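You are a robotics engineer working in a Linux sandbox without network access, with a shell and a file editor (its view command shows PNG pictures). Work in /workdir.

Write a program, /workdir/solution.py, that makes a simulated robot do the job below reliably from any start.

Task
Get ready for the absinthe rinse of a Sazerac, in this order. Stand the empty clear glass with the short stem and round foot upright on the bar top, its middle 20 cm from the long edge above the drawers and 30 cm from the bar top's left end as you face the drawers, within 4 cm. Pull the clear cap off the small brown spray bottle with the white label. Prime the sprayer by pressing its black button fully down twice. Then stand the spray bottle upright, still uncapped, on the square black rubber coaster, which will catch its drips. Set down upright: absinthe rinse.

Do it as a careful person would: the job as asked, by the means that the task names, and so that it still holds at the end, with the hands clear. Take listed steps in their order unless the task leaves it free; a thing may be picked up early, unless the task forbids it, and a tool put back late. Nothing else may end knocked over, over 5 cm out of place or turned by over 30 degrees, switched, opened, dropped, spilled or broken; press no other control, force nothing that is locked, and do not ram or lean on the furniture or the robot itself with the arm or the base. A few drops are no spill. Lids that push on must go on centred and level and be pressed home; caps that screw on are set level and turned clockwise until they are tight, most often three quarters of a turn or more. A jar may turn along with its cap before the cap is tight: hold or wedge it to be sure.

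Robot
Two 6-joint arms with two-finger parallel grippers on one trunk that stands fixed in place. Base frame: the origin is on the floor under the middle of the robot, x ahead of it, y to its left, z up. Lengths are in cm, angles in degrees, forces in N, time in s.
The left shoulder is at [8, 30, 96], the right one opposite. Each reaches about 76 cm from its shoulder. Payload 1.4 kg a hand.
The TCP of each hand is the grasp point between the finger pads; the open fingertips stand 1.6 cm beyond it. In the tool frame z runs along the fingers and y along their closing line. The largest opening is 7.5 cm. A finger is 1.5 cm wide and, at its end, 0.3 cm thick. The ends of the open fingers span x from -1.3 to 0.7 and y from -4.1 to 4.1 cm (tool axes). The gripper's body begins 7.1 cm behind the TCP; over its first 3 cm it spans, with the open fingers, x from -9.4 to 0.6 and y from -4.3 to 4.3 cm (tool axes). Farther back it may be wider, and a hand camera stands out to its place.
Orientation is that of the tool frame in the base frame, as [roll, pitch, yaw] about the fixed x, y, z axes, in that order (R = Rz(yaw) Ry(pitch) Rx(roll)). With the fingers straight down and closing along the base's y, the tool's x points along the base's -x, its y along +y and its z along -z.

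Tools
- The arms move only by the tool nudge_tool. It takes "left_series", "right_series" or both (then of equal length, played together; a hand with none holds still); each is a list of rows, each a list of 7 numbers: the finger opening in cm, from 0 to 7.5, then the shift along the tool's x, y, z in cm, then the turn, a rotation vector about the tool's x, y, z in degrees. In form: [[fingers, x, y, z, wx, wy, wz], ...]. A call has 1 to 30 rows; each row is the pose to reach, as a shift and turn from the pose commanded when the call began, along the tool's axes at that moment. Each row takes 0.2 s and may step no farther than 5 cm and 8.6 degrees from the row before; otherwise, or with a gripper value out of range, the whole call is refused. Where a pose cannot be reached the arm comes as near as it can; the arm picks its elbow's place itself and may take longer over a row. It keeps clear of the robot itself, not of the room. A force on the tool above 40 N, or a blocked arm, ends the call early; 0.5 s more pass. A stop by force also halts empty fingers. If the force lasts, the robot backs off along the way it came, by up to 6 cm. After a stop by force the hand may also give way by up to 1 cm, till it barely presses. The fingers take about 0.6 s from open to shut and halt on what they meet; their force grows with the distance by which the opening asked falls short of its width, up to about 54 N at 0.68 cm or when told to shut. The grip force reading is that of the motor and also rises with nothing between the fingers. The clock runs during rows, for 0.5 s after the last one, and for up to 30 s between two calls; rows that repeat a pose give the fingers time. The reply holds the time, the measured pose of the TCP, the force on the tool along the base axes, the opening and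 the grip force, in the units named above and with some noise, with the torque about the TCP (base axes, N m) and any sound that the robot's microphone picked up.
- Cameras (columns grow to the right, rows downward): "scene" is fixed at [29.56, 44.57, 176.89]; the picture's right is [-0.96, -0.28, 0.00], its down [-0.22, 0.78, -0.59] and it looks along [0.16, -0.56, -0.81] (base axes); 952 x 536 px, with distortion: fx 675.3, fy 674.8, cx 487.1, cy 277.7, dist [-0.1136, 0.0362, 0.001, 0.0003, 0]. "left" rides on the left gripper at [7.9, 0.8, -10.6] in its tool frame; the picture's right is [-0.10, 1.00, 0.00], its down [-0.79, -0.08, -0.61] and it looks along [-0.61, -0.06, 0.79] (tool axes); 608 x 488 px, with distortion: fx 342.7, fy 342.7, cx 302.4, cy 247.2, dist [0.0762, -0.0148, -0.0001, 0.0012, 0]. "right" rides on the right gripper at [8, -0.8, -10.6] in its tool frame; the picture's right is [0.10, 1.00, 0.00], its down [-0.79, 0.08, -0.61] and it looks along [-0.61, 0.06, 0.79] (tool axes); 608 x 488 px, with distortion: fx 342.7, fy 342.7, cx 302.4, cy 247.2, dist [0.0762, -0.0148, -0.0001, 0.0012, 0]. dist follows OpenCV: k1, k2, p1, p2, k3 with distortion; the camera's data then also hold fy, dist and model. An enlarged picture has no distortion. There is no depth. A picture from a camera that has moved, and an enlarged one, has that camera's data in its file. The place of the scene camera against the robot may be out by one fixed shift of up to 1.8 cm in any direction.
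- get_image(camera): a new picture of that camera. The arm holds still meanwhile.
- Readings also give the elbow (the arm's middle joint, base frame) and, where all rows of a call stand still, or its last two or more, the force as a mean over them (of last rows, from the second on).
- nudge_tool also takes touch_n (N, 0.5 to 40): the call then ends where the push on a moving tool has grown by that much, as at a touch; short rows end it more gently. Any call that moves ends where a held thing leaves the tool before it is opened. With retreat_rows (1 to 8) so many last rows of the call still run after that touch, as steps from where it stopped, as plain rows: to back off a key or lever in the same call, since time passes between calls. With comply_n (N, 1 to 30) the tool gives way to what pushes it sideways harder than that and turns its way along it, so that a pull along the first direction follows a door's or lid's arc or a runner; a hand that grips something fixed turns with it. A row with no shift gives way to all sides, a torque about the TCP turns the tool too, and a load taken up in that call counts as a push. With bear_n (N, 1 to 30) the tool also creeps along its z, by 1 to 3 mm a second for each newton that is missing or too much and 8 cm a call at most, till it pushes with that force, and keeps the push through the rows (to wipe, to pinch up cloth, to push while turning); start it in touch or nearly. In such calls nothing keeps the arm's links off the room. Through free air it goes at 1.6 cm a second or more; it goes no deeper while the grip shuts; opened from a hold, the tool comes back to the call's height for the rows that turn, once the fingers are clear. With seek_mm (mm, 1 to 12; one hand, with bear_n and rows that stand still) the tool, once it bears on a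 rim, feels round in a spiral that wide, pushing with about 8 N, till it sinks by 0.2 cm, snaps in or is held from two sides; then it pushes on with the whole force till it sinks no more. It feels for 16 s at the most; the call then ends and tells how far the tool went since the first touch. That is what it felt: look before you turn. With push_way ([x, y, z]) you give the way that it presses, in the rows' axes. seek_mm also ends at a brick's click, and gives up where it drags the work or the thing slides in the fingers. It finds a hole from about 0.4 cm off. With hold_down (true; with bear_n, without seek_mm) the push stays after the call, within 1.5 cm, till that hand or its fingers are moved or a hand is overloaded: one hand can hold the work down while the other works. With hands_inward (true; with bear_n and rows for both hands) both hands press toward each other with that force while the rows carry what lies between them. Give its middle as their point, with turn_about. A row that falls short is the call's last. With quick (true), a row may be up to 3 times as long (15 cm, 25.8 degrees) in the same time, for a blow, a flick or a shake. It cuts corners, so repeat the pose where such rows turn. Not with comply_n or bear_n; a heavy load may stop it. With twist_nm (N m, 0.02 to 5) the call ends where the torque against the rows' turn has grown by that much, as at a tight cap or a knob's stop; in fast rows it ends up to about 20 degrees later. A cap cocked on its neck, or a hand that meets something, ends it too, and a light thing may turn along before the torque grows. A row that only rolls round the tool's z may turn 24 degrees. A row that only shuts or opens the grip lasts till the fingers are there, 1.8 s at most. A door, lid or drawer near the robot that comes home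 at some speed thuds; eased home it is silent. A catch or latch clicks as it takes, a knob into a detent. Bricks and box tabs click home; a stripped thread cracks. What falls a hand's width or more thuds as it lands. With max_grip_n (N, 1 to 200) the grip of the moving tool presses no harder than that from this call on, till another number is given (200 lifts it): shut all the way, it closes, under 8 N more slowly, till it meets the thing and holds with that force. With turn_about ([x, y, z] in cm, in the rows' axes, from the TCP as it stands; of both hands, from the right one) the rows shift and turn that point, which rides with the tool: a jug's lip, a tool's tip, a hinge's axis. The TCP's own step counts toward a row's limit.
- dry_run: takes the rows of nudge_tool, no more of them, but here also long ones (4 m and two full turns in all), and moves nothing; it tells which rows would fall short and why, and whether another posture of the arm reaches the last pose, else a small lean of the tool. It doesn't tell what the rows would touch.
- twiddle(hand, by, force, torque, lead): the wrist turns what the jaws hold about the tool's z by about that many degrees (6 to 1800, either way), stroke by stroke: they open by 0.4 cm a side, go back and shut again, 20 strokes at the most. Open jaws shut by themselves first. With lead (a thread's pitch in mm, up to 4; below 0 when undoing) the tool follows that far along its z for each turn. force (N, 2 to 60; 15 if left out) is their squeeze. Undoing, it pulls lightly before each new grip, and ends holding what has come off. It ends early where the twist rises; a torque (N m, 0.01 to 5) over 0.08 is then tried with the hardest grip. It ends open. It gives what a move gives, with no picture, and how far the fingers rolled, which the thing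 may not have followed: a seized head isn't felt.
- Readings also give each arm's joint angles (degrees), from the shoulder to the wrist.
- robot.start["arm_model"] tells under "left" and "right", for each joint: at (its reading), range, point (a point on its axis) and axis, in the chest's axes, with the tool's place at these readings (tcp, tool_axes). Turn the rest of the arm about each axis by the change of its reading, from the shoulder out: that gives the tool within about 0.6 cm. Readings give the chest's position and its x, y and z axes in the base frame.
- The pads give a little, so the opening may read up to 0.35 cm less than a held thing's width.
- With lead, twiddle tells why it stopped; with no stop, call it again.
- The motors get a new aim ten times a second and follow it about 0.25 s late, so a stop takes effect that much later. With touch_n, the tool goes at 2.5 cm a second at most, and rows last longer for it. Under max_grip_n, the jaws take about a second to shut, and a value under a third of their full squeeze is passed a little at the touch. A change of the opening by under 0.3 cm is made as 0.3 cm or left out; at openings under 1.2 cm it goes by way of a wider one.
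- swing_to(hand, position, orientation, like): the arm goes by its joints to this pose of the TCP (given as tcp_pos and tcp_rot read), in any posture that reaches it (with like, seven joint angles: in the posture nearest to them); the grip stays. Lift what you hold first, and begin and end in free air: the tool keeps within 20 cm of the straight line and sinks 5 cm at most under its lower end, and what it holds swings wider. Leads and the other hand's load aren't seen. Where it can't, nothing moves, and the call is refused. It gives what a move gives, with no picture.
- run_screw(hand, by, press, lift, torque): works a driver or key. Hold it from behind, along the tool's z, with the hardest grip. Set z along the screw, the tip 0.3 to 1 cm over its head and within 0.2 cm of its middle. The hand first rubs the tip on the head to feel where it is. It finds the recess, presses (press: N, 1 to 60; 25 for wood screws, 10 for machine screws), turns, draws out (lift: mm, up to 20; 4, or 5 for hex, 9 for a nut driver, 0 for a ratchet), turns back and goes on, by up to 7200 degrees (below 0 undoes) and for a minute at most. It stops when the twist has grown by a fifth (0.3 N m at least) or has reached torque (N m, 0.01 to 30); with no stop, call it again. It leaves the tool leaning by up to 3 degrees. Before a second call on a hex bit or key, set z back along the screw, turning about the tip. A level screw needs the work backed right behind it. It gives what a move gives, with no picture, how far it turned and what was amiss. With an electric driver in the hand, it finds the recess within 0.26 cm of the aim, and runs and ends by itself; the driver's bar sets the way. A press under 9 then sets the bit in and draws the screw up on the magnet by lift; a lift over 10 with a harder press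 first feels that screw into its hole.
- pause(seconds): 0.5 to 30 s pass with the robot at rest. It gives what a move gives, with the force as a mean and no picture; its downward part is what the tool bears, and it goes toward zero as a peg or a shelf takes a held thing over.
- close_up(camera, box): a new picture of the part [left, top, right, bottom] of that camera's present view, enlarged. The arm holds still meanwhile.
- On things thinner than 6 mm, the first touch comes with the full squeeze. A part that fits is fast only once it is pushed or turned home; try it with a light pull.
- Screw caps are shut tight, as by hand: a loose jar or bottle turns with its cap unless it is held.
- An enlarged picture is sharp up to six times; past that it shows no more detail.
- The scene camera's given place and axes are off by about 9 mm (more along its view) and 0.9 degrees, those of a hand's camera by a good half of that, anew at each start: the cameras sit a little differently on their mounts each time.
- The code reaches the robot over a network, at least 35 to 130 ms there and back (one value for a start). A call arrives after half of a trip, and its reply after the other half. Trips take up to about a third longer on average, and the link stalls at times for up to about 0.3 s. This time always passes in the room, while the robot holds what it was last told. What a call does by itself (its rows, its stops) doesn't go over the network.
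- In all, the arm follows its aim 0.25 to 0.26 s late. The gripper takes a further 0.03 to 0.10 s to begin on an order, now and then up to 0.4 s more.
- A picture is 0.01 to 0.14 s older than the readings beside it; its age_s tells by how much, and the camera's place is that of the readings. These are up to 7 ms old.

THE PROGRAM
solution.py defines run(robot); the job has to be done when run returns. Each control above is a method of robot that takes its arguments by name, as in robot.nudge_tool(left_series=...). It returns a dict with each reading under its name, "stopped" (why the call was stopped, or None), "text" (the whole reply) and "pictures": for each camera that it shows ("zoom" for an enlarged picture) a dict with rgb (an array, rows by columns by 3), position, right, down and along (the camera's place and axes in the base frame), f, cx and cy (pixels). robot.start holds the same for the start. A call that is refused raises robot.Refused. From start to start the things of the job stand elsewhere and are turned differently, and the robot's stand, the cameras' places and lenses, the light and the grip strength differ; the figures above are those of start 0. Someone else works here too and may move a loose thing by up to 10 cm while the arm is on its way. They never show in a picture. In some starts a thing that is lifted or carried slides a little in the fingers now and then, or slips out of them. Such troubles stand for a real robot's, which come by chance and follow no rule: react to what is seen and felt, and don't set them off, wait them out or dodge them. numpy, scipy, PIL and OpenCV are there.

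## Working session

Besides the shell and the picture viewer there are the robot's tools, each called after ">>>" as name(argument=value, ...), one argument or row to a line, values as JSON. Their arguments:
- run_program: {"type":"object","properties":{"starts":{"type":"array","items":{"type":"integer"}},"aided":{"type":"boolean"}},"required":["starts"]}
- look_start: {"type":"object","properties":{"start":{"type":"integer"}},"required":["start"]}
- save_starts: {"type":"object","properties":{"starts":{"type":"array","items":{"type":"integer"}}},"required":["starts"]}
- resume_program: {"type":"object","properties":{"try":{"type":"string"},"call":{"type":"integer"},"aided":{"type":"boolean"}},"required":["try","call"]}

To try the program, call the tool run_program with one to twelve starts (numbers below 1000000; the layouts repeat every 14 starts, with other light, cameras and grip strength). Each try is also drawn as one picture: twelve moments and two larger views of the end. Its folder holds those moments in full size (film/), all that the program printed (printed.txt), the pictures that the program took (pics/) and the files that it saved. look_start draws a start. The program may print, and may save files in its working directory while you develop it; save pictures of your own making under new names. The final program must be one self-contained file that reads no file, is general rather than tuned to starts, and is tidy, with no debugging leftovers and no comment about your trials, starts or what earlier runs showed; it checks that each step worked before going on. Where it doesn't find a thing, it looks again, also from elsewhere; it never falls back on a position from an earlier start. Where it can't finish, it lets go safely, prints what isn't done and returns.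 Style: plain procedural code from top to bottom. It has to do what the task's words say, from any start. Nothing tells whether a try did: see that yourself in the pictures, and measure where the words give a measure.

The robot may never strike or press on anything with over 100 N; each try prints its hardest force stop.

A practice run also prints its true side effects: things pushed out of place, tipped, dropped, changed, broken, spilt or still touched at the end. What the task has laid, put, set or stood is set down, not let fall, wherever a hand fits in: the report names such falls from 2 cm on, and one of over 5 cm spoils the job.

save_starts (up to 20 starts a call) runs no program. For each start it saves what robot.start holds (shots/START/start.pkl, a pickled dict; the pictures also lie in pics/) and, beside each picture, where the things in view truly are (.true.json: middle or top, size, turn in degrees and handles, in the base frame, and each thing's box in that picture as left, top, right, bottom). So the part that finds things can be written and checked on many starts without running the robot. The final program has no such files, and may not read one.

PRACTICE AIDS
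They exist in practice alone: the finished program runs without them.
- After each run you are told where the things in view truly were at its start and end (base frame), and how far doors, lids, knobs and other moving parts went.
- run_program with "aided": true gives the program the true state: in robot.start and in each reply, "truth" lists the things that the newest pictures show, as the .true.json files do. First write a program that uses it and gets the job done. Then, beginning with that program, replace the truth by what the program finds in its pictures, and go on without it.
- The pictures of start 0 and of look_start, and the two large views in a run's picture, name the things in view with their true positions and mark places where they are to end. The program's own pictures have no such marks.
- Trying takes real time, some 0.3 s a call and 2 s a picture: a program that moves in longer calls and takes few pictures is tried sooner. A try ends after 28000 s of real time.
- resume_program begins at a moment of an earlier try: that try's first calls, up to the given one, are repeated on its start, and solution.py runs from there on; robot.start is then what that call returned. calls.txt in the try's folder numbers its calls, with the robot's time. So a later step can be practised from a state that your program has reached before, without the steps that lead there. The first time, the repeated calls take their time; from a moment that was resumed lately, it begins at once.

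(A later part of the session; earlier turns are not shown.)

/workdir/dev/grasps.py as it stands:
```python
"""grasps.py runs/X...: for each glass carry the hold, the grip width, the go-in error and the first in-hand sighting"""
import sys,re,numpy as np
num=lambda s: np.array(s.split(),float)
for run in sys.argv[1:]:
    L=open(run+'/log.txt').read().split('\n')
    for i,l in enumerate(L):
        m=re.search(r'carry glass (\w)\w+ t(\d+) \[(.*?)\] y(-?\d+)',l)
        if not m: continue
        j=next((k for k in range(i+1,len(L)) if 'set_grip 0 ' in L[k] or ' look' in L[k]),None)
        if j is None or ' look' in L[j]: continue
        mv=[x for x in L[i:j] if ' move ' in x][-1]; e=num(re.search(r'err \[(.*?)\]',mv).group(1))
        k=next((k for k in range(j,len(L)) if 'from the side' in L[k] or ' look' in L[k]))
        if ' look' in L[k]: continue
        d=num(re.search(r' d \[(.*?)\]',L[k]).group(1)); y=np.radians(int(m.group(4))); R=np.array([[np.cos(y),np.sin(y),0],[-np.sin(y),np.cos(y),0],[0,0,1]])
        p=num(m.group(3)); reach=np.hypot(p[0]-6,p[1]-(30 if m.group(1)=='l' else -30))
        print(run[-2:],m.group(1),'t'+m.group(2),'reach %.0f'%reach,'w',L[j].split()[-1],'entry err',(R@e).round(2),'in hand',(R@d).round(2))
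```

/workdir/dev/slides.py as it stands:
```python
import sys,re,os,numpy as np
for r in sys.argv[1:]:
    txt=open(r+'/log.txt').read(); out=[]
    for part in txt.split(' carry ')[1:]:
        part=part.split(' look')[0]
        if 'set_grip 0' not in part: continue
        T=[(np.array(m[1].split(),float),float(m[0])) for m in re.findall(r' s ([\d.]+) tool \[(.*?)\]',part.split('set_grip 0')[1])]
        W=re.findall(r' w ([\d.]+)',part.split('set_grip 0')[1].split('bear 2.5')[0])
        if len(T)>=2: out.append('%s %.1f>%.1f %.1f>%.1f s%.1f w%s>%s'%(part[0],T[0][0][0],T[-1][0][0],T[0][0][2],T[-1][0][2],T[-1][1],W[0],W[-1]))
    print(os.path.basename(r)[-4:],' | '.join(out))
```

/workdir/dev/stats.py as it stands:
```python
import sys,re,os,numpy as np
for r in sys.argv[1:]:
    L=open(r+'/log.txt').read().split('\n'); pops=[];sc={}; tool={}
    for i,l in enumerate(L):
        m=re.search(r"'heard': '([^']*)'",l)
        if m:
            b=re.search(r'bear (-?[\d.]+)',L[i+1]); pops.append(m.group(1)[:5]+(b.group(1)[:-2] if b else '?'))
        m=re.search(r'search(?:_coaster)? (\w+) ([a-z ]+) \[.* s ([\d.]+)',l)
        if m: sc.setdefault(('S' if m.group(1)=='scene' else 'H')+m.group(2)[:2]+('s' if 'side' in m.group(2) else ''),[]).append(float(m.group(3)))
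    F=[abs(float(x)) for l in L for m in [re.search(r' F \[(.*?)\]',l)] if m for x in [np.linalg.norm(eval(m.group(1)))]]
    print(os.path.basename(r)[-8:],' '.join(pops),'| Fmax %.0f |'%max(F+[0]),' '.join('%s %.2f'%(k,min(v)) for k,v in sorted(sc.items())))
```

>>> run_program(
  starts=[62,64,65,66,67,68,69,70,71,72,73,74],
)

```text
start 62: the program ran to its end; ended at 420 s after 284 calls; force stops 0; side effects: none; picture: runs/015_start62/film.png
truly, at the start (base frame, cm): footed glass middle [73.6, -5.5, 98.8], turned -172.0 degrees; bar top top [84.8, -15.0, 93.0], turned -90.0 degrees; absinthe atomiser middle [57.9, 4.2, 98.2], turned -127.0 degrees; atomiser button middle [57.9, 4.2, 104.3], slid to -0.0 (shut 0.0, open 0.4); rubber coaster middle [57.8, -8.5, 93.2], turned 118.0 degrees; atomiser cap middle [57.9, 4.2, 104.1], turned -127.0 degrees; top left bar cupboard drawer middle [72.1, 15.0, 77.7], slid to 0.0 (shut 0.0, open 45.5); second left bar cupboard drawer middle [72.1, 15.0, 63.4], slid to 0.0 (shut 0.0, open 45.5)
truly, at the end (base frame, cm): footed glass middle [66.7, 16.4, 98.8], turned -139.0 degrees; bar top top [84.8, -15.0, 93.0], turned -90.0 degrees; absinthe atomiser middle [56.8, -8.3, 98.7], turned -137.0 degrees; atomiser button middle [56.8, -8.3, 104.7], slid to -0.0 (shut 0.0, open 0.4); rubber coaster middle [57.8, -8.5, 93.2], turned 118.0 degrees; atomiser cap middle [60.9, -33.4, 94.1], turned 136.0 degrees
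truly, parts that move: atomiser button slides from 0 (shut) to 4 (open) mm: -0 at the start, -0 to 4 on the way, -0 at the end; top left bar cupboard drawer slides from 0 (shut) to 455 (open) mm: 0 at the start, 0 to 0 on the way, 0 at the end; second left bar cupboard drawer slides from 0 (shut) to 455 (open) mm: 0 at the start, 0 to 0 on the way, 0 at the end; right bar cupboard drawer slides from 0 (shut) to 455 (open) mm: 0 at the start, 0 to 0 on the way, 0 at the end
284 420s Done.

start 64: the program ran to its end; ended at 346 s after 241 calls; force stops 0; side effects: none; picture: runs/015_start64/film.png
truly, at the start (base frame, cm): footed glass middle [63.5, 3.7, 98.8], turned -40.0 degrees; bar top top [69.8, 0.0, 93.0], turned -90.0 degrees; absinthe atomiser middle [68.2, 14.5, 98.2], turned 124.0 degrees; atomiser button middle [68.2, 14.5, 104.3], slid to -0.0 (shut 0.0, open 0.4); rubber coaster middle [44.9, 2.0, 93.2], turned -11.0 degrees; top left bar cupboard drawer middle [57.1, 30.0, 77.7], slid to 0.0 (shut 0.0, open 45.5); atomiser cap middle [68.2, 14.5, 104.1], turned 124.0 degrees; right bar cupboard drawer middle [57.1, -30.0, 77.7], slid to 0.0 (shut 0.0, open 45.5)
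truly, at the end (base frame, cm): footed glass middle [51.8, 31.2, 98.8], turned -12.0 degrees; bar top top [69.8, 0.0, 93.0], turned -90.0 degrees; absinthe atomiser middle [44.3, 2.1, 98.7], turned 100.0 degrees; atomiser button middle [44.3, 2.1, 104.7], slid to -0.0 (shut 0.0, open 0.4); rubber coaster middle [44.9, 2.0, 93.2], turned -11.0 degrees; atomiser cap middle [52.5, -25.2, 94.1], turned 23.0 degrees
truly, parts that move: atomiser button slides from 0 (shut) to 4 (open) mm: -0 at the start, -0 to 4 on the way, -0 at the end; top left bar cupboard drawer slides from 0 (shut) to 455 (open) mm: 0 at the start, 0 to 0 on the way, 0 at the end; right bar cupboard drawer slides from 0 (shut) to 455 (open) mm: 0 at the start, 0 to 0 on the way, 0 at the end
241 346s Done.

start 65: the program ran to its end; ended at 375 s after 241 calls; force stops 0; side effects: none; picture: runs/015_start65/film.png
truly, at the start (base frame, cm): footed glass middle [59.3, 14.7, 98.8], turned -143.0 degrees; bar top top [69.8, 10.0, 93.0], turned -90.0 degrees; absinthe atomiser middle [62.4, 33.6, 98.2], turned -66.0 degrees; atomiser button middle [62.4, 33.6, 104.3], slid to -0.0 (shut 0.0, open 0.4); rubber coaster middle [45.9, 1.2, 93.2], turned 39.0 degrees; atomiser cap middle [62.4, 33.6, 104.1], turned -66.0 degrees; top left bar cupboard drawer middle [57.1, 40.0, 77.7], slid to 0.0 (shut 0.0, open 45.5)
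truly, at the end (base frame, cm): footed glass middle [52.2, 40.7, 98.8], turned -115.0 degrees; bar top top [69.8, 10.0, 93.0], turned -90.0 degrees; absinthe atomiser middle [45.7, 1.2, 98.7], turned -116.0 degrees; atomiser button middle [45.7, 1.2, 104.7], slid to -0.0 (shut 0.0, open 0.4); rubber coaster middle [45.9, 1.2, 93.2], turned 39.0 degrees; atomiser cap middle [46.0, 27.3, 94.1], turned -60.0 degrees
truly, parts that move: atomiser button slides from 0 (shut) to 4 (open) mm: -0 at the start, -0 to 4 on the way, -0 at the end; top left bar cupboard drawer slides from 0 (shut) to 455 (open) mm: 0 at the start, 0 to 0 on the way, 0 at the end; right bar cupboard drawer slides from 0 (shut) to 455 (open) mm: 0 at the start, 0 to 0 on the way, 0 at the end
241 374s Done.

start 66: the program ran to its end; ended at 367 s after 234 calls; force stops 0; side effects: none; picture: runs/015_start66/film.png
truly, at the start (base frame, cm): footed glass middle [68.7, -2.6, 98.8], turned 84.0 degrees; bar top top [74.8, -15.0, 93.0], turned -90.0 degrees; absinthe atomiser middle [58.4, -4.1, 98.2], turned 133.0 degrees; atomiser button middle [58.4, -4.1, 104.3], slid to -0.0 (shut 0.0, open 0.4); rubber coaster middle [48.8, -6.8, 93.2], turned -124.0 degrees; top left bar cupboard drawer middle [62.1, 15.0, 77.7], slid to 0.0 (shut 0.0, open 45.5); atomiser cap middle [58.4, -4.1, 104.1], turned 133.0 degrees
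truly, at the end (base frame, cm): footed glass middle [58.1, 15.9, 98.8], turned 101.0 degrees; bar top top [74.8, -15.0, 93.0], turned -90.0 degrees; absinthe atomiser middle [48.4, -6.5, 98.7], turned 109.0 degrees; atomiser button middle [48.4, -6.5, 104.7], slid to -0.0 (shut 0.0, open 0.4); rubber coaster middle [48.8, -6.8, 93.2], turned -124.0 degrees; atomiser cap middle [57.3, -29.9, 94.1], turned 27.0 degrees
truly, parts that move: atomiser button slides from 0 (shut) to 4 (open) mm: -0 at the start, -0 to 4 on the way, -0 at the end; top left bar cupboard drawer slides from 0 (shut) to 455 (open) mm: 0 at the start, 0 to 0 on the way, 0 at the end; right bar cupboard drawer slides from 0 (shut) to 455 (open) mm: 0 at the start, 0 to 0 on the way, 0 at the end; second left bar cupboard drawer slides from 0 (shut) to 455 (open) mm: 0 at the start, 0 to 0 on the way, 0 at the end
234 366s Done.

start 67: the program ran to its end; ended at 497 s after 324 calls; force stops 0; side effects: none; picture: runs/015_start67/film.png
truly, at the start (base frame, cm): footed glass middle [75.7, -24.1, 98.8], turned -179.0 degrees; bar top top [74.8, -25.0, 93.0], turned -90.0 degrees; absinthe atomiser middle [58.7, -0.6, 98.2], turned -141.0 degrees; atomiser button middle [58.7, -0.6, 104.3], slid to -0.0 (shut 0.0, open 0.4); rubber coaster middle [64.6, -15.4, 93.2], turned -14.0 degrees; atomiser cap middle [58.7, -0.6, 104.1], turned -141.0 degrees
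truly, at the end (base frame, cm): footed glass middle [58.2, 6.8, 98.8], turned -149.0 degrees; bar top top [74.8, -25.0, 93.0], turned -90.0 degrees; absinthe atomiser middle [64.7, -15.3, 98.7], turned -156.0 degrees; atomiser button middle [64.7, -15.3, 104.7], slid to -0.0 (shut 0.0, open 0.4); rubber coaster middle [64.6, -15.4, 93.2], turned -14.0 degrees; atomiser cap middle [53.5, 28.6, 94.1], turned -45.0 degrees
truly, parts that move: atomiser button slides from 0 (shut) to 4 (open) mm: -0 at the start, -0 to 4 on the way, -0 at the end; top left bar cupboard drawer slides from 0 (shut) to 455 (open) mm: 0 at the start, 0 to 0 on the way, 0 at the end; right bar cupboard drawer slides from 0 (shut) to 455 (open) mm: 0 at the start, 0 to 0 on the way, 0 at the end; second left bar cupboard drawer slides from 0 (shut) to 455 (open) mm: 0 at the start, 0 to 0 on the way, 0 at the end
324 496s Done.

start 68: the program ran to its end; ended at 359 s after 229 calls; force stops 0; side effects: none; picture: runs/015_start68/film.png
truly, at the start (base frame, cm): footed glass middle [71.9, -13.9, 98.8], turned 35.0 degrees; bar top top [74.8, -25.0, 93.0], turned -90.0 degrees; absinthe atomiser middle [53.1, -2.1, 98.2], turned 126.0 degrees; atomiser button middle [53.1, -2.1, 104.3], slid to -0.0 (shut 0.0, open 0.4); rubber coaster middle [53.9, -11.3, 93.2], turned 101.0 degrees; atomiser cap middle [53.1, -2.1, 104.1], turned 126.0 degrees
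truly, at the end (base frame, cm): footed glass middle [56.7, 6.0, 98.8], turned 55.0 degrees; bar top top [74.8, -25.0, 93.0], turned -90.0 degrees; absinthe atomiser middle [53.1, -11.7, 98.7], turned 116.0 degrees; atomiser button middle [53.1, -11.7, 104.7], slid to -0.0 (shut 0.0, open 0.4); rubber coaster middle [53.9, -11.3, 93.2], turned 101.0 degrees; atomiser cap middle [51.9, 28.3, 94.1], turned -135.0 degrees
truly, parts that move: atomiser button slides from 0 (shut) to 4 (open) mm: -0 at the start, -0 to 4 on the way, -0 at the end; top left bar cupboard drawer slides from 0 (shut) to 455 (open) mm: 0 at the start, 0 to 0 on the way, 0 at the end; right bar cupboard drawer slides from 0 (shut) to 455 (open) mm: 0 at the start, 0 to 0 on the way, 0 at the end
229 359s Done.

start 69: the program ran to its end; ended at 348 s after 237 calls; force stops 0; side effects: none; picture: runs/015_start69/film.png
truly, at the start (base frame, cm): footed glass middle [68.4, -3.8, 98.8], turned -118.0 degrees; bar top top [69.8, 0.0, 93.0], turned -90.0 degrees; absinthe atomiser middle [63.4, 20.9, 98.2], turned 125.0 degrees; atomiser button middle [63.4, 20.9, 104.3], slid to -0.0 (shut 0.0, open 0.4); rubber coaster middle [46.5, 3.1, 93.2], turned -88.0 degrees; atomiser cap middle [63.4, 20.9, 104.1], turned 125.0 degrees; top left bar cupboard drawer middle [57.1, 30.0, 77.7], slid to 0.0 (shut 0.0, open 45.5)
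truly, at the end (base frame, cm): footed glass middle [52.3, 31.1, 98.8], turned -60.0 degrees; bar top top [69.8, 0.0, 93.0], turned -90.0 degrees; absinthe atomiser middle [45.9, 2.9, 98.7], turned 98.0 degrees; atomiser button middle [45.9, 2.9, 104.7], slid to -0.0 (shut 0.0, open 0.4); rubber coaster middle [46.5, 3.1, 93.2], turned -88.0 degrees; atomiser cap middle [42.3, 37.3, 94.1], turned 151.0 degrees
truly, parts that move: atomiser button slides from 0 (shut) to 4 (open) mm: -0 at the start, -0 to 4 on the way, -0 at the end; top left bar cupboard drawer slides from 0 (shut) to 455 (open) mm: 0 at the start, 0 to 0 on the way, 0 at the end; right bar cupboard drawer slides from 0 (shut) to 455 (open) mm: 0 at the start, 0 to 0 on the way, 0 at the end; gift box lid turns from 0 (shut) to 170 (open) degrees: -0 at the start, -0 to -0 on the way, -0 at the end; second left bar cupboard drawer slides from 0 (shut) to 455 (open) mm: 0 at the start, 0 to 0 on the way, 0 at the end
237 348s Done.

start 70: the program ran to its end; ended at 348 s after 230 calls; force stops 0; side effects: none; picture: runs/015_start70/film.png
truly, at the start (base frame, cm): footed glass middle [66.8, -8.4, 98.8], turned 116.0 degrees; bar top top [74.8, -10.0, 93.0], turned -90.0 degrees; absinthe atomiser middle [47.6, 6.7, 98.2], turned -47.0 degrees; atomiser button middle [47.6, 6.7, 104.3], slid to -0.0 (shut 0.0, open 0.4); rubber coaster middle [43.5, -9.6, 93.2], turned 52.0 degrees; atomiser cap middle [47.6, 6.7, 104.1], turned -47.0 degrees; top left bar cupboard drawer middle [62.1, 20.0, 77.7], slid to 0.0 (shut 0.0, open 45.5)
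truly, at the end (base frame, cm): footed glass middle [57.0, 21.2, 98.8], turned 146.0 degrees; bar top top [74.8, -10.0, 93.0], turned -90.0 degrees; absinthe atomiser middle [43.3, -9.4, 98.7], turned -85.0 degrees; atomiser button middle [43.3, -9.4, 104.7], slid to -0.0 (shut 0.0, open 0.4); rubber coaster middle [43.5, -9.6, 93.2], turned 52.0 degrees; atomiser cap middle [44.7, 19.1, 94.1], turned 46.0 degrees
truly, parts that move: atomiser button slides from 0 (shut) to 4 (open) mm: -0 at the start, -0 to 4 on the way, -0 at the end; top left bar cupboard drawer slides from 0 (shut) to 455 (open) mm: 0 at the start, 0 to 0 on the way, 0 at the end; right bar cupboard drawer slides from 0 (shut) to 455 (open) mm: 0 at the start, 0 to 0 on the way, 0 at the end
230 348s Done.

start 71: the program ran to its end; ended at 408 s after 262 calls; force stops 0; side effects: none; picture: runs/015_start71/film.png
truly, at the start (base frame, cm): footed glass middle [61.6, 0.0, 98.8], turned -18.0 degrees; bar top top [74.8, -5.0, 93.0], turned -90.0 degrees; absinthe atomiser middle [53.9, 18.3, 98.2], turned -97.0 degrees; atomiser button middle [53.9, 18.3, 104.3], slid to -0.0 (shut 0.0, open 0.4); rubber coaster middle [44.9, 0.1, 93.2], turned 14.0 degrees; atomiser cap middle [53.9, 18.3, 104.1], turned -97.0 degrees; top left bar cupboard drawer middle [62.1, 25.0, 77.7], slid to 0.0 (shut 0.0, open 45.5)
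truly, at the end (base frame, cm): footed glass middle [58.5, 25.8, 98.8], turned -65.0 degrees; bar top top [74.8, -5.0, 93.0], turned -90.0 degrees; absinthe atomiser middle [44.7, -0.3, 98.7], turned -114.0 degrees; atomiser button middle [44.7, -0.3, 104.7], slid to -0.0 (shut 0.0, open 0.4); rubber coaster middle [44.9, 0.1, 93.2], turned 14.0 degrees; atomiser cap middle [48.6, 30.3, 94.1], turned -52.0 degrees
truly, parts that move: atomiser button slides from 0 (shut) to 4 (open) mm: -0 at the start, -0 to 4 on the way, -0 at the end; top left bar cupboard drawer slides from 0 (shut) to 455 (open) mm: 0 at the start, 0 to 0 on the way, 0 at the end; right bar cupboard drawer slides from 0 (shut) to 455 (open) mm: 0 at the start, 0 to 0 on the way, 0 at the end; second left bar cupboard drawer slides from 0 (shut) to 455 (open) mm: 0 at the start, 0 to 0 on the way, 0 at the end
262 408s Done.

start 72: the program ran to its end; ended at 363 s after 234 calls; force stops 0; side effects: none; picture: runs/015_start72/film.png
truly, at the start (base frame, cm): footed glass middle [74.0, 4.7, 98.8], turned -138.0 degrees; bar top top [69.8, 0.0, 93.0], turned -90.0 degrees; absinthe atomiser middle [62.0, 22.1, 98.2], turned -119.0 degrees; atomiser button middle [62.0, 22.1, 104.3], slid to -0.0 (shut 0.0, open 0.4); rubber coaster middle [51.0, 3.9, 93.2], turned -31.0 degrees; atomiser cap middle [62.0, 22.1, 104.1], turned -119.0 degrees; top left bar cupboard drawer middle [57.1, 30.0, 77.7], slid to 0.0 (shut 0.0, open 45.5)
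truly, at the end (base frame, cm): footed glass middle [53.0, 31.1, 98.8], turned -88.0 degrees; bar top top [69.8, 0.0, 93.0], turned -90.0 degrees; absinthe atomiser middle [50.9, 3.4, 98.7], turned -180.0 degrees; atomiser button middle [50.9, 3.4, 104.7], slid to -0.0 (shut 0.0, open 0.4); rubber coaster middle [51.0, 3.9, 93.2], turned -31.0 degrees; atomiser cap middle [43.9, -9.0, 94.1], turned 151.0 degrees
truly, parts that move: atomiser button slides from 0 (shut) to 4 (open) mm: -0 at the start, -0 to 4 on the way, -0 at the end; top left bar cupboard drawer slides from 0 (shut) to 455 (open) mm: 0 at the start, 0 to 0 on the way, 0 at the end; right bar cupboard drawer slides from 0 (shut) to 455 (open) mm: 0 at the start, 0 to 0 on the way, 0 at the end
234 362s Done.

start 73: the program ran to its end; ended at 351 s after 234 calls; force stops 0; side effects: none; picture: runs/015_start73/film.png
truly, at the start (base frame, cm): footed glass middle [57.7, -43.2, 98.8], turned 69.0 degrees; bar top top [74.8, -35.0, 93.0], turned -90.0 degrees; absinthe atomiser middle [52.7, -10.9, 98.2], turned 115.0 degrees; atomiser button middle [52.7, -10.9, 104.3], slid to -0.0 (shut 0.0, open 0.4); rubber coaster middle [56.3, -30.5, 93.2], turned 21.0 degrees; atomiser cap middle [52.7, -10.9, 104.1], turned 115.0 degrees
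truly, at the end (base frame, cm): footed glass middle [57.5, -3.5, 98.8], turned 113.0 degrees; bar top top [74.8, -35.0, 93.0], turned -90.0 degrees; absinthe atomiser middle [56.3, -30.4, 98.7], turned 99.0 degrees; atomiser button middle [56.3, -30.4, 104.7], slid to -0.0 (shut 0.0, open 0.4); rubber coaster middle [56.3, -30.5, 93.2], turned 21.0 degrees
truly, parts that move: atomiser button slides from 0 (shut) to 4 (open) mm: -0 at the start, -0 to 4 on the way, -0 at the end; top left bar cupboard drawer slides from 0 (shut) to 455 (open) mm: 0 at the start, 0 to 0 on the way, 0 at the end
solution.py:629: RuntimeWarning: All-NaN slice encountered
  usual = np.nanmedian(sample(colours, project(view, stone), np.nan), 0)
234 351s Done.

start 74: the program ran to its end; ended at 349 s after 230 calls; force stops 0; side effects: none; picture: runs/015_start74/film.png
truly, at the start (base frame, cm): footed glass middle [50.8, -25.9, 98.8], turned -56.0 degrees; bar top top [69.8, -20.0, 93.0], turned -90.0 degrees; absinthe atomiser middle [67.1, -13.0, 98.2], turned -10.0 degrees; atomiser button middle [67.1, -13.0, 104.3], slid to -0.0 (shut 0.0, open 0.4); rubber coaster middle [38.9, -11.7, 93.2], turned -22.0 degrees; top left bar cupboard drawer middle [57.1, 10.0, 77.7], slid to 0.0 (shut 0.0, open 45.5); right bar cupboard drawer middle [57.1, -50.0, 77.7], slid to 0.0 (shut 0.0, open 45.5)
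truly, at the end (base frame, cm): footed glass middle [52.3, 11.3, 98.8], turned -50.0 degrees; bar top top [69.8, -20.0, 93.0], turned -90.0 degrees; absinthe atomiser middle [39.0, -11.3, 98.7], turned -36.0 degrees; atomiser button middle [39.0, -11.3, 104.7], slid to -0.0 (shut 0.0, open 0.4); rubber coaster middle [38.9, -11.7, 93.2], turned -22.0 degrees; atomiser cap middle [44.5, 19.6, 94.1], turned 49.0 degrees
truly, parts that move: atomiser button slides from 0 (shut) to 4 (open) mm: -0 at the start, -0 to 4 on the way, -0 at the end; top left bar cupboard drawer slides from 0 (shut) to 455 (open) mm: 0 at the start, 0 to 0 on the way, 0 at the end; right bar cupboard drawer slides from 0 (shut) to 455 (open) mm: 0 at the start, 0 to 0 on the way, 0 at the end; second left bar cupboard drawer slides from 0 (shut) to 455 (open) mm: 0 at the start, 0 to 0 on the way, 0 at the end
230 349s Done.
```

```bash
cd /workdir; for r in runs/015_start*; do echo "== $r $(grep -c ' carry ' $r/log.txt) carries; $(tail -1 $r/log.txt)"; grep -E "anew|Giving|Not done|stopped|near |out of reach" $r/log.txt | cut -c1-130 | head -12; done; python dev/stats.py runs/015*; grep -vc True /tmp/a3.txt; wc -l /tmp/a3.txt; grep -v True /tmp/a3.txt | cut -c1-330
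```

```text
== runs/015_start62 4 carries; cpu 40
91 127s    near right glass 0.5 ball 0
92 129s    near right glass 0.5 ball 0
93 130s    near right glass 0.5 ball 0
94 131s    near right glass 0.5 ball 0
95 132s    near right glass 0.5 ball 0
125 180s    near left glass 0.3 ball 1
139 197s    near left glass 0.4 ball 0
208 293s    near right cap -0.1 ball 0
== runs/015_start64 3 carries; cpu 33
44 63s    near left glass 0.3 ball 1
45 66s    near left glass 0.3 ball 1
46 66s    near left glass 0.3 ball 1
47 67s    near left glass 0.3 ball 1
66 89s    near left glass 0.4 ball 0
162 222s    near right cap -0.1 ball 0
== runs/015_start65 4 carries; cpu 40
38 59s Beginning the step anew: the left hand does not see the glass from the side where it should be.
52 84s    near left glass 0.4 ball 1
72 110s    near left glass 0.4 ball 1
162 242s    near left cap -0.1 ball 5
== runs/015_start66 4 carries; cpu 41
52 77s    !! {'stopped': 'stopped in row 9 (left hand): the held thing left the tool; the commanded pose is now the measured one'}
52 77s Beginning the step anew: the left arm stopped: stopped in row 9 (left hand): the held thing left the tool; the commanded po
66 106s Beginning the step anew: the left hand does not see the glass from the side where it should be.
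80 133s    near left glass 0.6 ball 0
100 157s    near left glass 0.7 ball 0
152 236s    near right cap -0.2 ball 0
== runs/015_start67 4 carries; cpu 45
83 124s    near right glass 0.9 ball 1
84 127s    near right glass 0.9 ball 1
85 127s    near right glass 0.9 ball 1
109 156s    near right glass 0.5 ball 1
146 215s Beginning the step anew: the cap is not between the fingers.
212 317s    near left cap -0.1 ball 0
274 424s    !! {'stopped': 'stopped in row 7 (right hand): the held thing left the tool; the commanded pose is now the measured on
274 424s Beginning the step anew: the right arm stopped: stopped in row 7 (right hand): the held thing left the tool; the commande
== runs/015_start68 3 carries; cpu 35
75 117s    near right glass 0.5 ball 0
76 120s    near right glass 0.5 ball 0
77 120s    near right glass 0.5 ball 0
78 121s    near right glass 0.5 ball 0
79 122s    near right glass 0.5 ball 0
98 145s    near right glass 0.5 ball 1
147 225s    near left cap -0.1 ball 5
== runs/015_start69 3 carries; cpu 33
64 93s    near left glass 1.0 ball 0
158 221s    near left cap -0.1 ball 5
== runs/015_start70 3 carries; cpu 36
44 63s    near right glass 0.4 ball 1
45 65s    near right glass 0.4 ball 1
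47 66s    near right glass 0.5 ball 1
62 87s    near right glass 0.4 ball 0
76 116s    near left glass 0.8 ball 0
77 119s    near left glass 0.8 ball 0
78 120s    near left glass 0.8 ball 0
79 121s    near left glass 0.8 ball 0
80 122s    near left glass 0.8 ball 0
100 145s    near left glass 0.5 ball 1
151 222s    near left cap -0.1 ball 0
== runs/015_start71 4 carries; cpu 39
40 62s    near left glass 0.4 ball 1
41 65s    near left glass 0.4 ball 1
66 96s    near left glass 0.5 ball 1
117 178s    near left glass 0.9 ball 1
131 196s    near left glass 0.5 ball 0
184 275s    near left cap -0.1 ball 0
== runs/015_start72 3 carries; cpu 34
154 231s    near right cap -0.1 ball 0
== runs/015_start73 3 carries; cpu 37
74 110s    near right glass 0.9 ball 0
100 141s    near right glass 0.5 ball 0
148 214s    near right cap -0.1 ball 5
== runs/015_start74 3 carries; cpu 33
41 62s    near right glass 0.5 ball 1
63 90s    near right glass 0.4 ball 1
150 218s    near left cap -0.1 ball 5
_start62 pop-18 click16 click18 | Fmax 21 | Hbo 0.68 Hgls 0.60 Hsp 0.53 Sbo 0.25 Sco 0.18 Sgl 0.39
_start64 pop-10 click14 click12 | Fmax 18 | Hbo 0.75 Hgls 0.62 Hsp 0.66 Sbo 0.89 Sco 0.28 Sgl 0.26
_start65 pop-6 click14 click14 | Fmax 19 | Hbo 0.80 Hgls 0.44 Hsp 0.72 Sbo 0.73 Sco 0.58 Sgl 0.37
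_start66 pop11 click14 click12 | Fmax 18 | Hbo 0.72 Hgls 0.41 Hsp 0.68 Sbo 0.82 Sco 0.18 Sgl 0.14
_start67 pop15 click16 click16 | Fmax 19 | Hbo 0.58 Hgls 0.61 Hsp 0.71 Sbo 0.20 Sco 0.17 Sgl 0.44
_start68 pop-8 click16 click14 | Fmax 19 | Hbo 0.72 Hgls 0.58 Hsp 0.59 Sbo 0.25 Sco 0.44 Sgl 0.49
_start69 pop-10 click16 click16 | Fmax 19 | Hbo 0.65 Hgls 0.59 Hsp 0.73 Sbo 0.20 Sco 0.47 Sgl 0.19
_start70 pop-10 click14 click14 | Fmax 18 | Hbo 0.86 Hgls 0.54 Hsp 0.71 Sbo 0.40 Sco 0.15 Sgl 0.37
_start71 pop-6 click16 click16 | Fmax 19 | Hbo 0.48 Hgls 0.61 Hsp 0.71 Sbo 0.24 Sco 0.55 Sgl 0.14
_start72 pop15 click14 click16 | Fmax 21 | Hbo 0.65 Hgls 0.60 Hsp 0.58 Sbo 0.79 Sco 0.22 Sgl 0.27
_start73 pop-6 click12 click14 | Fmax 19 | Hbo 0.47 Hgls 0.59 Hsp 0.63 Sbo 0.33 Sco 0.16 Sgl 0.40
_start74 pop-12 click16 click14 | Fmax 21 | Hbo 0.74 Hgls 0.55 Hsp 0.83 Sbo 0.82 Sco 0.15 Sgl 0.42
0
84 /tmp/a3.txt
```

```bash
cd /workdir; python dev/grasps.py runs/015_*; python dev/slides.py runs/015_* | cut -c1-200
```

```text
62 r t70 reach 71 w 6.65 entry err [-0.06 -0.25  0.23] in hand [ 0.34 -0.03  0.83]
62 l t65 reach 68 w 6.93 entry err [-0.04  0.    0.1 ] in hand [-0.13  0.03 -0.09]
64 l t65 reach 65 w 6.9 entry err [ 0.02 -0.11  0.17] in hand [-0.15  0.06 -0.24]
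65 l t65 reach 57 w 6.96 entry err [0.06 0.01 0.03] in hand [-0.24 -0.   -0.18]
66 l t65 reach 67 w 6.79 entry err [0.06 0.09 0.01] in hand [-0.06 -0.03  0.12]
67 r t65 reach 69 w 6.7 entry err [ 0.01 -0.12  0.47] in hand [ 0.07 -0.    0.55]
68 r t65 reach 70 w 6.9 entry err [-0.02  0.04  0.17] in hand [-0.24 -0.03  0.12]
69 l t70 reach 71 w 7.03 entry err [-0.03 -0.03  0.16] in hand [-0.17  0.03 -0.09]
70 r t65 reach 65 w 6.61 entry err [ 0.01 -0.18 -0.42] in hand [ 0.96  0.06 -0.19]
70 l t65 reach 70 w 6.92 entry err [0.01 0.03 0.25] in hand [-0.15  0.06  0.03]
71 l t65 reach 63 w 6.79 entry err [-0.03 -0.07  0.17] in hand [-0.09 -0.06  0.06]
71 l t65 reach 61 w 6.76 entry err [ 0.02 -0.03  0.07] in hand [ 0.06 -0.03  0.  ]
72 l t70 reach 72 w 6.77 entry err [-0.01  0.21  0.12] in hand [ 0.28 -0.03  0.22]
73 r t65 reach 52 w 6.84 entry err [0.01 0.05 0.01] in hand [-0.14  0.03 -0.03]
74 r t65 reach 46 w 6.92 entry err [ 0.04 -0.03  0.02] in hand [-0.24  0.   -0.3 ]
rt62 b 5.5>5.6 2.9>2.8 s1.0 w3.74>3.74 | g 5.6>5.5 3.1>3.1 s0.7 w6.65>6.65 | g 5.4>5.4 3.0>3.0 s0.7 w6.93>6.93 | b 5.7>5.7 2.8>2.8 s1.0 w3.74>3.74
rt64 g 5.6>5.6 3.0>3.0 s0.7 w6.9>6.9 | b 5.3>5.3 2.9>2.9 s0.8 w3.74>3.74 | b 5.7>5.8 2.8>2.7 s0.8 w3.74>3.74
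rt65 g 5.5>5.5 3.0>2.9 s0.7 w6.96>6.96 | b 5.5>5.5 2.9>2.9 s1.0 w3.75>3.75 | b 5.7>5.6 2.8>2.9 s0.9 w3.72>3.72
rt66 b 5.6>5.6 2.8>2.8 s0.8 w3.75>6.45 | g 5.2>6.4 3.0>4.5 s0.6 w6.79>6.85 | b 5.7>5.8 2.8>2.7 s0.8 w3.72>3.72
rt67 b 5.2>5.1 2.7>2.8 s0.8 w3.75>3.75 | g 4.8>4.8 2.9>2.9 s0.6 w6.7>6.7 | b 5.6>5.6 2.9>2.8 s0.9 w3.73>3.73
rt68 b 5.8>5.8 2.8>2.8 s1.1 w3.73>3.72 | g 5.3>5.2 2.8>2.9 s0.7 w6.9>6.9 | b 5.7>5.8 2.8>2.8 s1.1 w3.73>3.73
rt69 g 6.6>6.6 3.0>3.0 s0.7 w7.03>7.03 | b 6.0>5.9 2.7>2.8 s1.1 w3.74>3.74 | b 5.7>5.7 3.0>3.0 s1.1 w3.74>3.74
rt70 g 5.1>5.0 4.0>3.9 s0.7 w6.61>6.57 | g 5.3>5.3 2.9>2.8 s0.7 w6.92>6.92 | b 5.5>5.6 3.1>3.0 s1.0 w3.76>3.76
rt71 g 5.2>5.2 3.0>2.9 s0.7 w6.79>6.79 | b 5.8>5.8 2.8>2.8 s0.9 w3.74>3.74 | g 5.3>5.2 3.1>3.2 s0.7 w6.76>6.76 | b 5.8>5.9 2.8>2.7 s0.9 w3.74>3.74
rt72 g 6.2>7.1 3.2>4.1 s0.6 w6.77>6.89 | b 5.1>5.1 2.6>2.6 s0.7 w3.77>3.77 | b 5.8>5.9 2.7>2.7 s0.8 w3.74>3.72
rt73 b 5.3>5.4 2.8>2.8 s1.0 w3.72>3.72 | g 5.4>5.2 3.0>2.9 s0.7 w6.84>6.8 | b 5.6>6.8 2.8>3.5 s0.9 w3.72>3.69
rt74 g 5.7>5.5 3.0>2.9 s0.7 w6.92>6.92 | b 5.5>5.5 2.7>2.7 s0.9 w3.72>3.72 | b 5.5>5.4 2.9>3.0 s1.0 w3.76>3.76
```

```bash
cd /workdir; grep -v "near \|come_down $\|come_opposite $" runs/015_start67/log.txt | awk '$1>=120 && $1<=200' | grep -v search_coaster | cut -c1-150 | head -75
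```

```text
121 182s   search scene glass [57.8  5.8 93. ] d [0. 0. 0.] s 0.62
121 182s   search scene bottle [48.9  2.6 93. ] d [  6.35 -12.47   0.  ] s 0.24
122 182s   search scene bottle [48.8  2.6 93. ] d [  6.26 -12.46   0.  ] s 0.24
123 182s   search right bottle [41.9 16.  93.2] d [-0.66  1.01  0.15] s 0.61 tool [ 9.02 -3.34 13.23]
125 185s   search right bottle [41.8 15.4 93.2] d [-0.74  0.39  0.25] s 0.87 tool [3.62 0.72 8.57]
126 188s   move r err [ 0.03 -0.04 -0.07] at [ 42.4  12.8  99.5 101.   66.8] F [-4.7, -4.0, -1.6] w 6.51
127 188s   search right bottle [41.9 15.3 93.3] d [ 0.03 -0.15  0.03] s 0.89 tool [ 4.72 -0.02  4.73]
128 190s   move r err [ 0.11 -0.12  0.01] at [ 42.1  14.8  99.6 100.8  66.9] F [-5.1, -3.9, -0.8] w 6.51
130 191s   go_in r err [-0.01 -0.01 -0.  ] at [ 41.9  14.9  99.6 101.1  67. ] F [0.1, -0.6, 0.1] w 6.51
131 191s   search right bottle [41.9 15.2 93.3] d [ 0.01 -0.06  0.06] s 0.92 tool [ 5.61 -0.01  2.76]
132 193s   set_grip 0 r err [ 0.06  0.06 -0.03] at [ 42.   14.9  99.5 101.   66.9] F [-1.5, -1.2, -0.5] w 3.73
133 195s   bear 6.0 r err [ 0.12  0.02 -0.32] at [ 42.1  14.9  99.3 100.9  66.6] F [-3.6, -2.6, 5.9] w 3.73
133 195s come_opposite left t50 y280
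136 202s   search scene glass [57.8  5.9 93. ] d [-0.09  0.09  0.  ] s 0.53
138 206s   search left bottle [42.1 15.1 93. ] d [-0.48  0.05 -0.03] s 0.85 tool [ 6.85 -0.37 11.36]
139 208s   move l err [-0.06 -0.05 -0.06] at [ 41.6  17.2 104.7 -79.   50. ] F [4.3, 1.6, 3.1] w 3.0
140 208s   search left bottle [42.3 14.3 92.7] d [ 0.17 -0.74 -0.27] s 0.82 tool [ 7.28  0.13 10.01]
141 210s   move l err [-0.47  0.97 -0.25] at [ 41.7  16.  104.3 -77.9  48.5] F [-4.1, 4.0, 0.8] w 3.0
145 213s   go_in l err [-0.33  0.75 -0.23] at [ 41.8  15.7 104.3 -78.   48.6] F [-2.0, 6.1, 4.7] w 3.0
146 215s   set_grip 0 l err [ 0.1   0.02 -0.42] at [ 42.3  15.  104.1 -79.2  49.2] F [-2.8, 2.7, 2.4] w 2.13
146 215s Beginning the step anew: the cap is not between the fingers.
148 218s   set_grip 3.63 l err [0.   0.08 0.  ] at [ 42.3  15.1 104.1 -79.1  49.1] F [0.4, 0.9, 0.5] w 3.24
149 220s   move l err [-0.59 -1.54 -0.74] at [ 40.8  17.4 104.4 -81.3  51.1] F [-5.3, -7.9, -11.5] w 3.27
152 227s   bear 3.0 r err [-0.5   0.24 -0.34] at [ 41.5  15.1  99.3 102.3  67.7] F [-2.6, -1.8, 1.4] w 3.75
154 229s   set_grip 6.4 r err [0.02 0.   0.13] at [ 41.5  15.1  99.4 102.3  67.9] F [0.2, 0.0, -0.1] w 6.45
155 232s   move r err [ 0.01 -0.02 -0.65] at [ 43.    9.4  99.5 100.8  66.6] F [3.6, 2.0, -0.9] w 6.45
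157 240s look 
158 240s   search scene glass [57.9  5.8 93. ] d [ 0.15 -0.12  0.  ] s 0.52
158 240s   search scene bottle [36.6  9.2 93. ] d [-5.99 -5.87  0.  ] s 0.22
161 245s   search left bottle [41.9 15.3 93. ] d [-0.67  0.26  0.  ] s 0.82
161 245s come_down right bottle t67 y101
164 252s   search scene glass [57.9  5.8 93. ] d [-0.03  0.    0.  ] s 0.57
164 252s   search scene bottle [36.5  9.6 93. ] d [-5.38 -5.74  0.  ] s 0.23
166 255s   search scene glass [57.9  5.8 93. ] d [0. 0. 0.] s 0.56
166 255s   search scene bottle [36.5  9.6 93. ] d [-5.38 -5.74  0.  ] s 0.23
167 255s   search scene bottle [36.1  4.4 93. ] d [ -5.82 -10.87   0.  ] s 0.22
168 255s   search right bottle [41.4 15.8 93. ] d [-0.55  0.55  0.03] s 0.58 tool [ 9.45 -3.37 12.97]
170 259s   search right bottle [41.2 15.7 93.2] d [-0.74  0.38  0.25] s 0.89 tool [3.61 0.64 8.6 ]
171 261s   move r err [-0.13 -0.13 -0.12] at [ 41.6  13.   99.4 101.8  66.8] F [-4.6, -3.8, -1.2] w 6.45
176 264s   search right bottle [41.2 15.5 93.4] d [ 0.07 -0.17  0.15] s 0.88 tool [ 4.62 -0.1   4.6 ]
177 266s   move r err [0.08 0.11 0.29] at [ 41.4  15.2 100.  101.5  67.2] F [-5.6, -5.0, -1.5] w 6.45
178 267s   go_in r err [-0.01 -0.06 -0.08] at [ 41.3  15.   99.6 101.5  66.9] F [-2.2, -0.8, 1.0] w 6.45
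179 267s   search right bottle [41.3 15.4 93.3] d [ 0.09 -0.13 -0.12] s 0.92 tool [ 5.71 -0.13  2.79]
180 269s   set_grip 0 r err [-0.01 -0.17 -0.36] at [ 41.3  14.9  99.4 101.4  66.7] F [-4.8, -2.6, 0.7] w 3.75
181 271s   bear 6.0 r err [-0.1  -0.14 -0.59] at [ 41.2  15.   99.1 101.6  66.7] F [4.7, 2.5, 8.1] w 3.75
181 271s come_opposite left t50 y281
184 277s   search scene glass [57.8  5.9 93. ] d [-0.12  0.12  0.  ] s 0.44
186 281s   search left bottle [41.2 15.2 93. ] d [-0.71 -0.08  0.  ] s 0.82 tool [ 6.79 -1.02 11.5 ]
187 283s   move l err [-0.05  0.05 -0.02] at [ 40.7  17.5 104.8 -78.3  50.1] F [4.0, 1.9, 2.7] w 3.13
188 283s   search left bottle [41.2 15.  93. ] d [ 0.02 -0.23  0.02] s 0.82 tool [7.39 0.06 9.5 ]
189 285s   move l err [0.01 0.15 0.04] at [ 41.1  15.8 104.9 -78.1  50.1] F [-4.7, 1.9, -2.3] w 3.16
193 288s   go_in l err [0.05 0.27 0.05] at [ 41.1  15.9 104.9 -78.   49.4] F [-7.6, -0.4, -3.0] w 3.16
194 290s   set_grip 0 l err [ 0.14  0.11 -0.16] at [ 41.2  15.7 104.7 -78.1  49.8] F [-1.2, 0.3, -0.8] w 1.89
195 291s   bear 7.0 r err [-0.07 -0.2  -0.68] at [ 41.2  14.9  99.  101.5  66.7] F [2.4, 0.8, 7.8] w 3.75
196 292s   bear -4.0 l err [ 0.16  0.12 -0.08] at [ 41.3  15.7 104.7 -78.1  49.9] F [-2.9, -0.6, -3.5] w 1.89
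197 293s   bear 9.0 r err [-0.13 -0.15 -0.74] at [ 41.2  14.9  99.  101.6  66.6] F [2.7, 1.4, 10.1] w 3.75
198 294s   bear -6.0 l err [ 0.18  0.15 -0.04] at [ 41.3  15.8 104.8 -78.1  50. ] F [-1.8, -0.2, -5.2] w 1.89
199 295s   bear 11.0 r err [-0.19 -0.24 -0.9 ] at [ 41.1  14.9  98.8 101.7  66.4] F [-1.6, -0.8, 9.8] w 3.75
200 296s   bear -8.0 l err [ 0.13  0.04 -0.01] at [ 41.2  15.7 104.8 -78.2  50.1] F [-0.4, 0.8, -6.1] w 1.89
```

```bash
cd /workdir; for a in "65 30 46" "66 45 80" "70 38 52"; do set -- $a; echo == $1; grep -v "near \|come_down $\|come_opposite $" runs/015_start$1/log.txt | awk -v a=$2 -v b=$3 '$1>=a && $1<=b' | grep -v search_coaster | cut -c1-135 | head -42; done
```

```text
== 65
30 36s   search scene glass [60.1 12.2 93. ] d [ 1.86 -1.16  0.  ] s 0.47
30 36s   search scene bottle [64.  30.8 93. ] d [ 5.81 17.4   0.  ] s 0.77
30 36s carry glass left t65 [60.07 12.22] y-18 -> [54.26 38.56] y10
30 36s come_down left glass t65 y-18
33 53s   search scene glass [60.1 12.2 93. ] d [ 0.03 -0.    0.  ] s 0.46
33 53s   search scene bottle [64.  30.8 93. ] d [0. 0. 0.] s 0.76
35 56s   search scene glass [60.1 12.2 93. ] d [0. 0. 0.] s 0.45
35 56s   search scene bottle [64.  30.8 93. ] d [0. 0. 0.] s 0.74
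36 56s   search scene glass [60.1 12.2 93. ] d [-0.03  0.    0.  ] s 0.45
38 59s   search left glass from the side [55.  14.4 93.3] d [-5.04  2.21  0.29] s 0.44 tool [4.91 0.5  4.67]
38 59s Beginning the step anew: the left hand does not see the glass from the side where it should be.
40 65s look 
41 65s   search scene glass [60.1 12.2 93. ] d [ 0.03 -0.    0.  ] s 0.46
41 65s   search scene bottle [64.  30.8 93. ] d [0. 0. 0.] s 0.75
41 65s carry glass left t65 [60.1  12.21] y-18 -> [54.26 38.56] y10
41 65s come_down left glass t65 y-18
44 75s   search scene glass [60.1 12.2 93. ] d [-0.03  0.    0.  ] s 0.44
44 75s   search scene bottle [64.  30.8 93. ] d [0. 0. 0.] s 0.73
46 78s   search scene glass [60.1 12.2 93. ] d [ 0.03 -0.    0.  ] s 0.45
46 78s   search scene bottle [64.  30.8 93. ] d [0. 0. 0.] s 0.75
== 66
45 68s   bear -1.0 l err [0.04 0.05 0.05] at [57.7 -4.  99.3 -4.  67. ] F [0.3, -1.5, 0.1] w 3.75
46 70s   move l err [-0.08 -0.07 -0.51] at [ 57.5  -4.1 101.3  -3.8  66.6] F [-0.9, 1.3, -2.8] w 3.75
47 70s   search scene glass [68.  -2.8 93. ] d [0. 0. 0.] s 0.55
48 70s   search left bottle [57.9 -4.2 95. ] d [-0.09  0.01  0.06] s 0.72 tool [ 5.6  -0.04  2.77]
48 70s   foot_height 2.05
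49 74s   move l err [0.14 0.03 0.17] at [ 55.4 -10.9 101.9 -10.1  67. ] F [1.9, -0.7, -0.3] w 3.75
50 74s   search scene glass [68.  -2.8 93. ] d [0. 0. 0.] s 0.53
51 74s   search left bottle [ 55.8 -11.   95.7] d [-0.03 -0.02  0.09] s 0.76 tool [ 5.57 -0.01  2.76]
51 74s   foot_height 2.75
52 77s    !! {'stopped': 'stopped in row 9 (left hand): the held thing left the tool; the commanded pose is now the measured one'} 
52 77s Beginning the step anew: the left arm stopped: stopped in row 9 (left hand): the held thing left the tool; the commanded pose is
54 80s   set_grip 6.4 l err [ 0.04  0.04 -0.03] at [ 48.7 -15.3 102.5 -28.3  68.6] F [-0.1, -0.1, -0.7] w 6.45
55 82s   move l err [ 0.03  0.08 -0.38] at [ 43.8 -12.6 102.8 -28.3  67.9] F [6.4, -7.4, 2.0] w 6.45
57 89s look 
58 89s   search scene glass [68.  -2.8 93. ] d [0. 0. 0.] s 0.52
58 89s   search scene bottle [ 49.7 -15.8  93. ] d [ 0.64 -0.35  0.  ] s 0.84
58 89s carry glass left t65 [68.02 -2.81] y-27 -> [57.26 15.9 ] y-15
58 89s come_down left glass t65 y-27
61 100s   search scene glass [68.  -2.8 93. ] d [-0.03  0.    0.  ] s 0.52
61 100s   search scene bottle [ 49.7 -15.8  93. ] d [0. 0. 0.] s 0.86
63 102s   search scene glass [68.  -2.8 93. ] d [ 0.03 -0.    0.  ] s 0.51
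63 102s   search scene bottle [ 49.7 -15.8  93. ] d [0.   0.03 0.  ] s 0.87
64 102s   search scene glass [68.  -2.8 93. ] d [-0.   -0.03  0.  ] s 0.49
66 106s   search left glass from the side [72.5 -2.5 93.9] d [4.51 0.31 0.9 ] s 0.41 tool [ 0.55  2.26 12.95]
66 106s Beginning the step anew: the left hand does not see the glass from the side where it should be.
68 113s look 
69 113s   search scene glass [62.4 -6.9 93. ] d [-5.66 -4.03  0.  ] s 0.51
69 113s   search scene bottle [ 49.7 -15.8  93. ] d [0. 0. 0.] s 0.84
69 113s carry glass left t65 [62.36 -6.87] y-33 -> [57.26 15.9 ] y-15
69 113s come_down left glass t65 y-33
72 123s   search scene glass [62.4 -6.9 93. ] d [0. 0. 0.] s 0.51
72 123s   search scene bottle [ 49.7 -15.8  93. ] d [-0.   -0.03  0.  ] s 0.87
74 126s   search scene glass [62.4 -6.8 93. ] d [0.03 0.06 0.  ] s 0.49
74 126s   search scene bottle [ 49.7 -15.8  93. ] d [0. 0. 0.] s 0.89
75 126s   search scene glass [62.5 -6.8 93. ] d [ 0.09 -0.    0.  ] s 0.45
77 129s   search left glass from the side [62.  -6.8 93.2] d [-0.35  0.03  0.24] s 0.57 tool [ 2.63 -0.23  9.43]
78 132s   move l err [-0.04  0.01  0.15] at [ 59.2  -5.   99.5 -33.2  65.2] F [-5.9, 4.7, -1.4] w 7.5
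80 133s   search left glass from the side [62.1 -6.9 93.1] d [ 0.08 -0.09 -0.09] s 0.57 tool [ 4.21 -0.07  5.77]
== 70
38 57s   search right glass from the side [66.9 -8.6 93.4] d [-0.31 -0.05  0.4 ] s 0.54 tool [ 2.62 -0.26  9.23]
39 60s   move r err [0.1  0.05 0.1 ] at [63.9 -9.6 99.6 19.1 65.1] F [-7.1, -2.8, -1.4] w 7.49
44 63s   search right glass from the side [67.1 -8.4 93.6] d [0.17 0.18 0.15] s 0.59 tool [ 3.79 -0.07  5.72]
45 65s   move r err [-0.08 -0.07  0.17] at [66.5 -8.6 99.8 19.3 65.2] F [-7.1, -2.7, -1.2] w 7.49
46 66s   go_in r err [0.02 0.06 0.04] at [66.6 -8.5 99.7 19.3 65. ] F [-7.0, -2.4, -1.9] w 7.49
47 66s   search right glass from the side [66.1 -8.8 93.4] d [-1.04 -0.36 -0.12] s 0.57 tool [ 5.93 -0.02  2.11]
48 68s   move r err [ 0.07 -0.17 -0.42] at [65.6 -9.1 99.2 19.2 64.5] F [6.7, 2.1, 0.2] w 7.49
52 72s   set_grip 0 r err [ 0.03 -0.03  0.13] at [65.6 -9.  99.8 18.8 65.2] F [3.8, 1.7, 0.9] w 6.61
```

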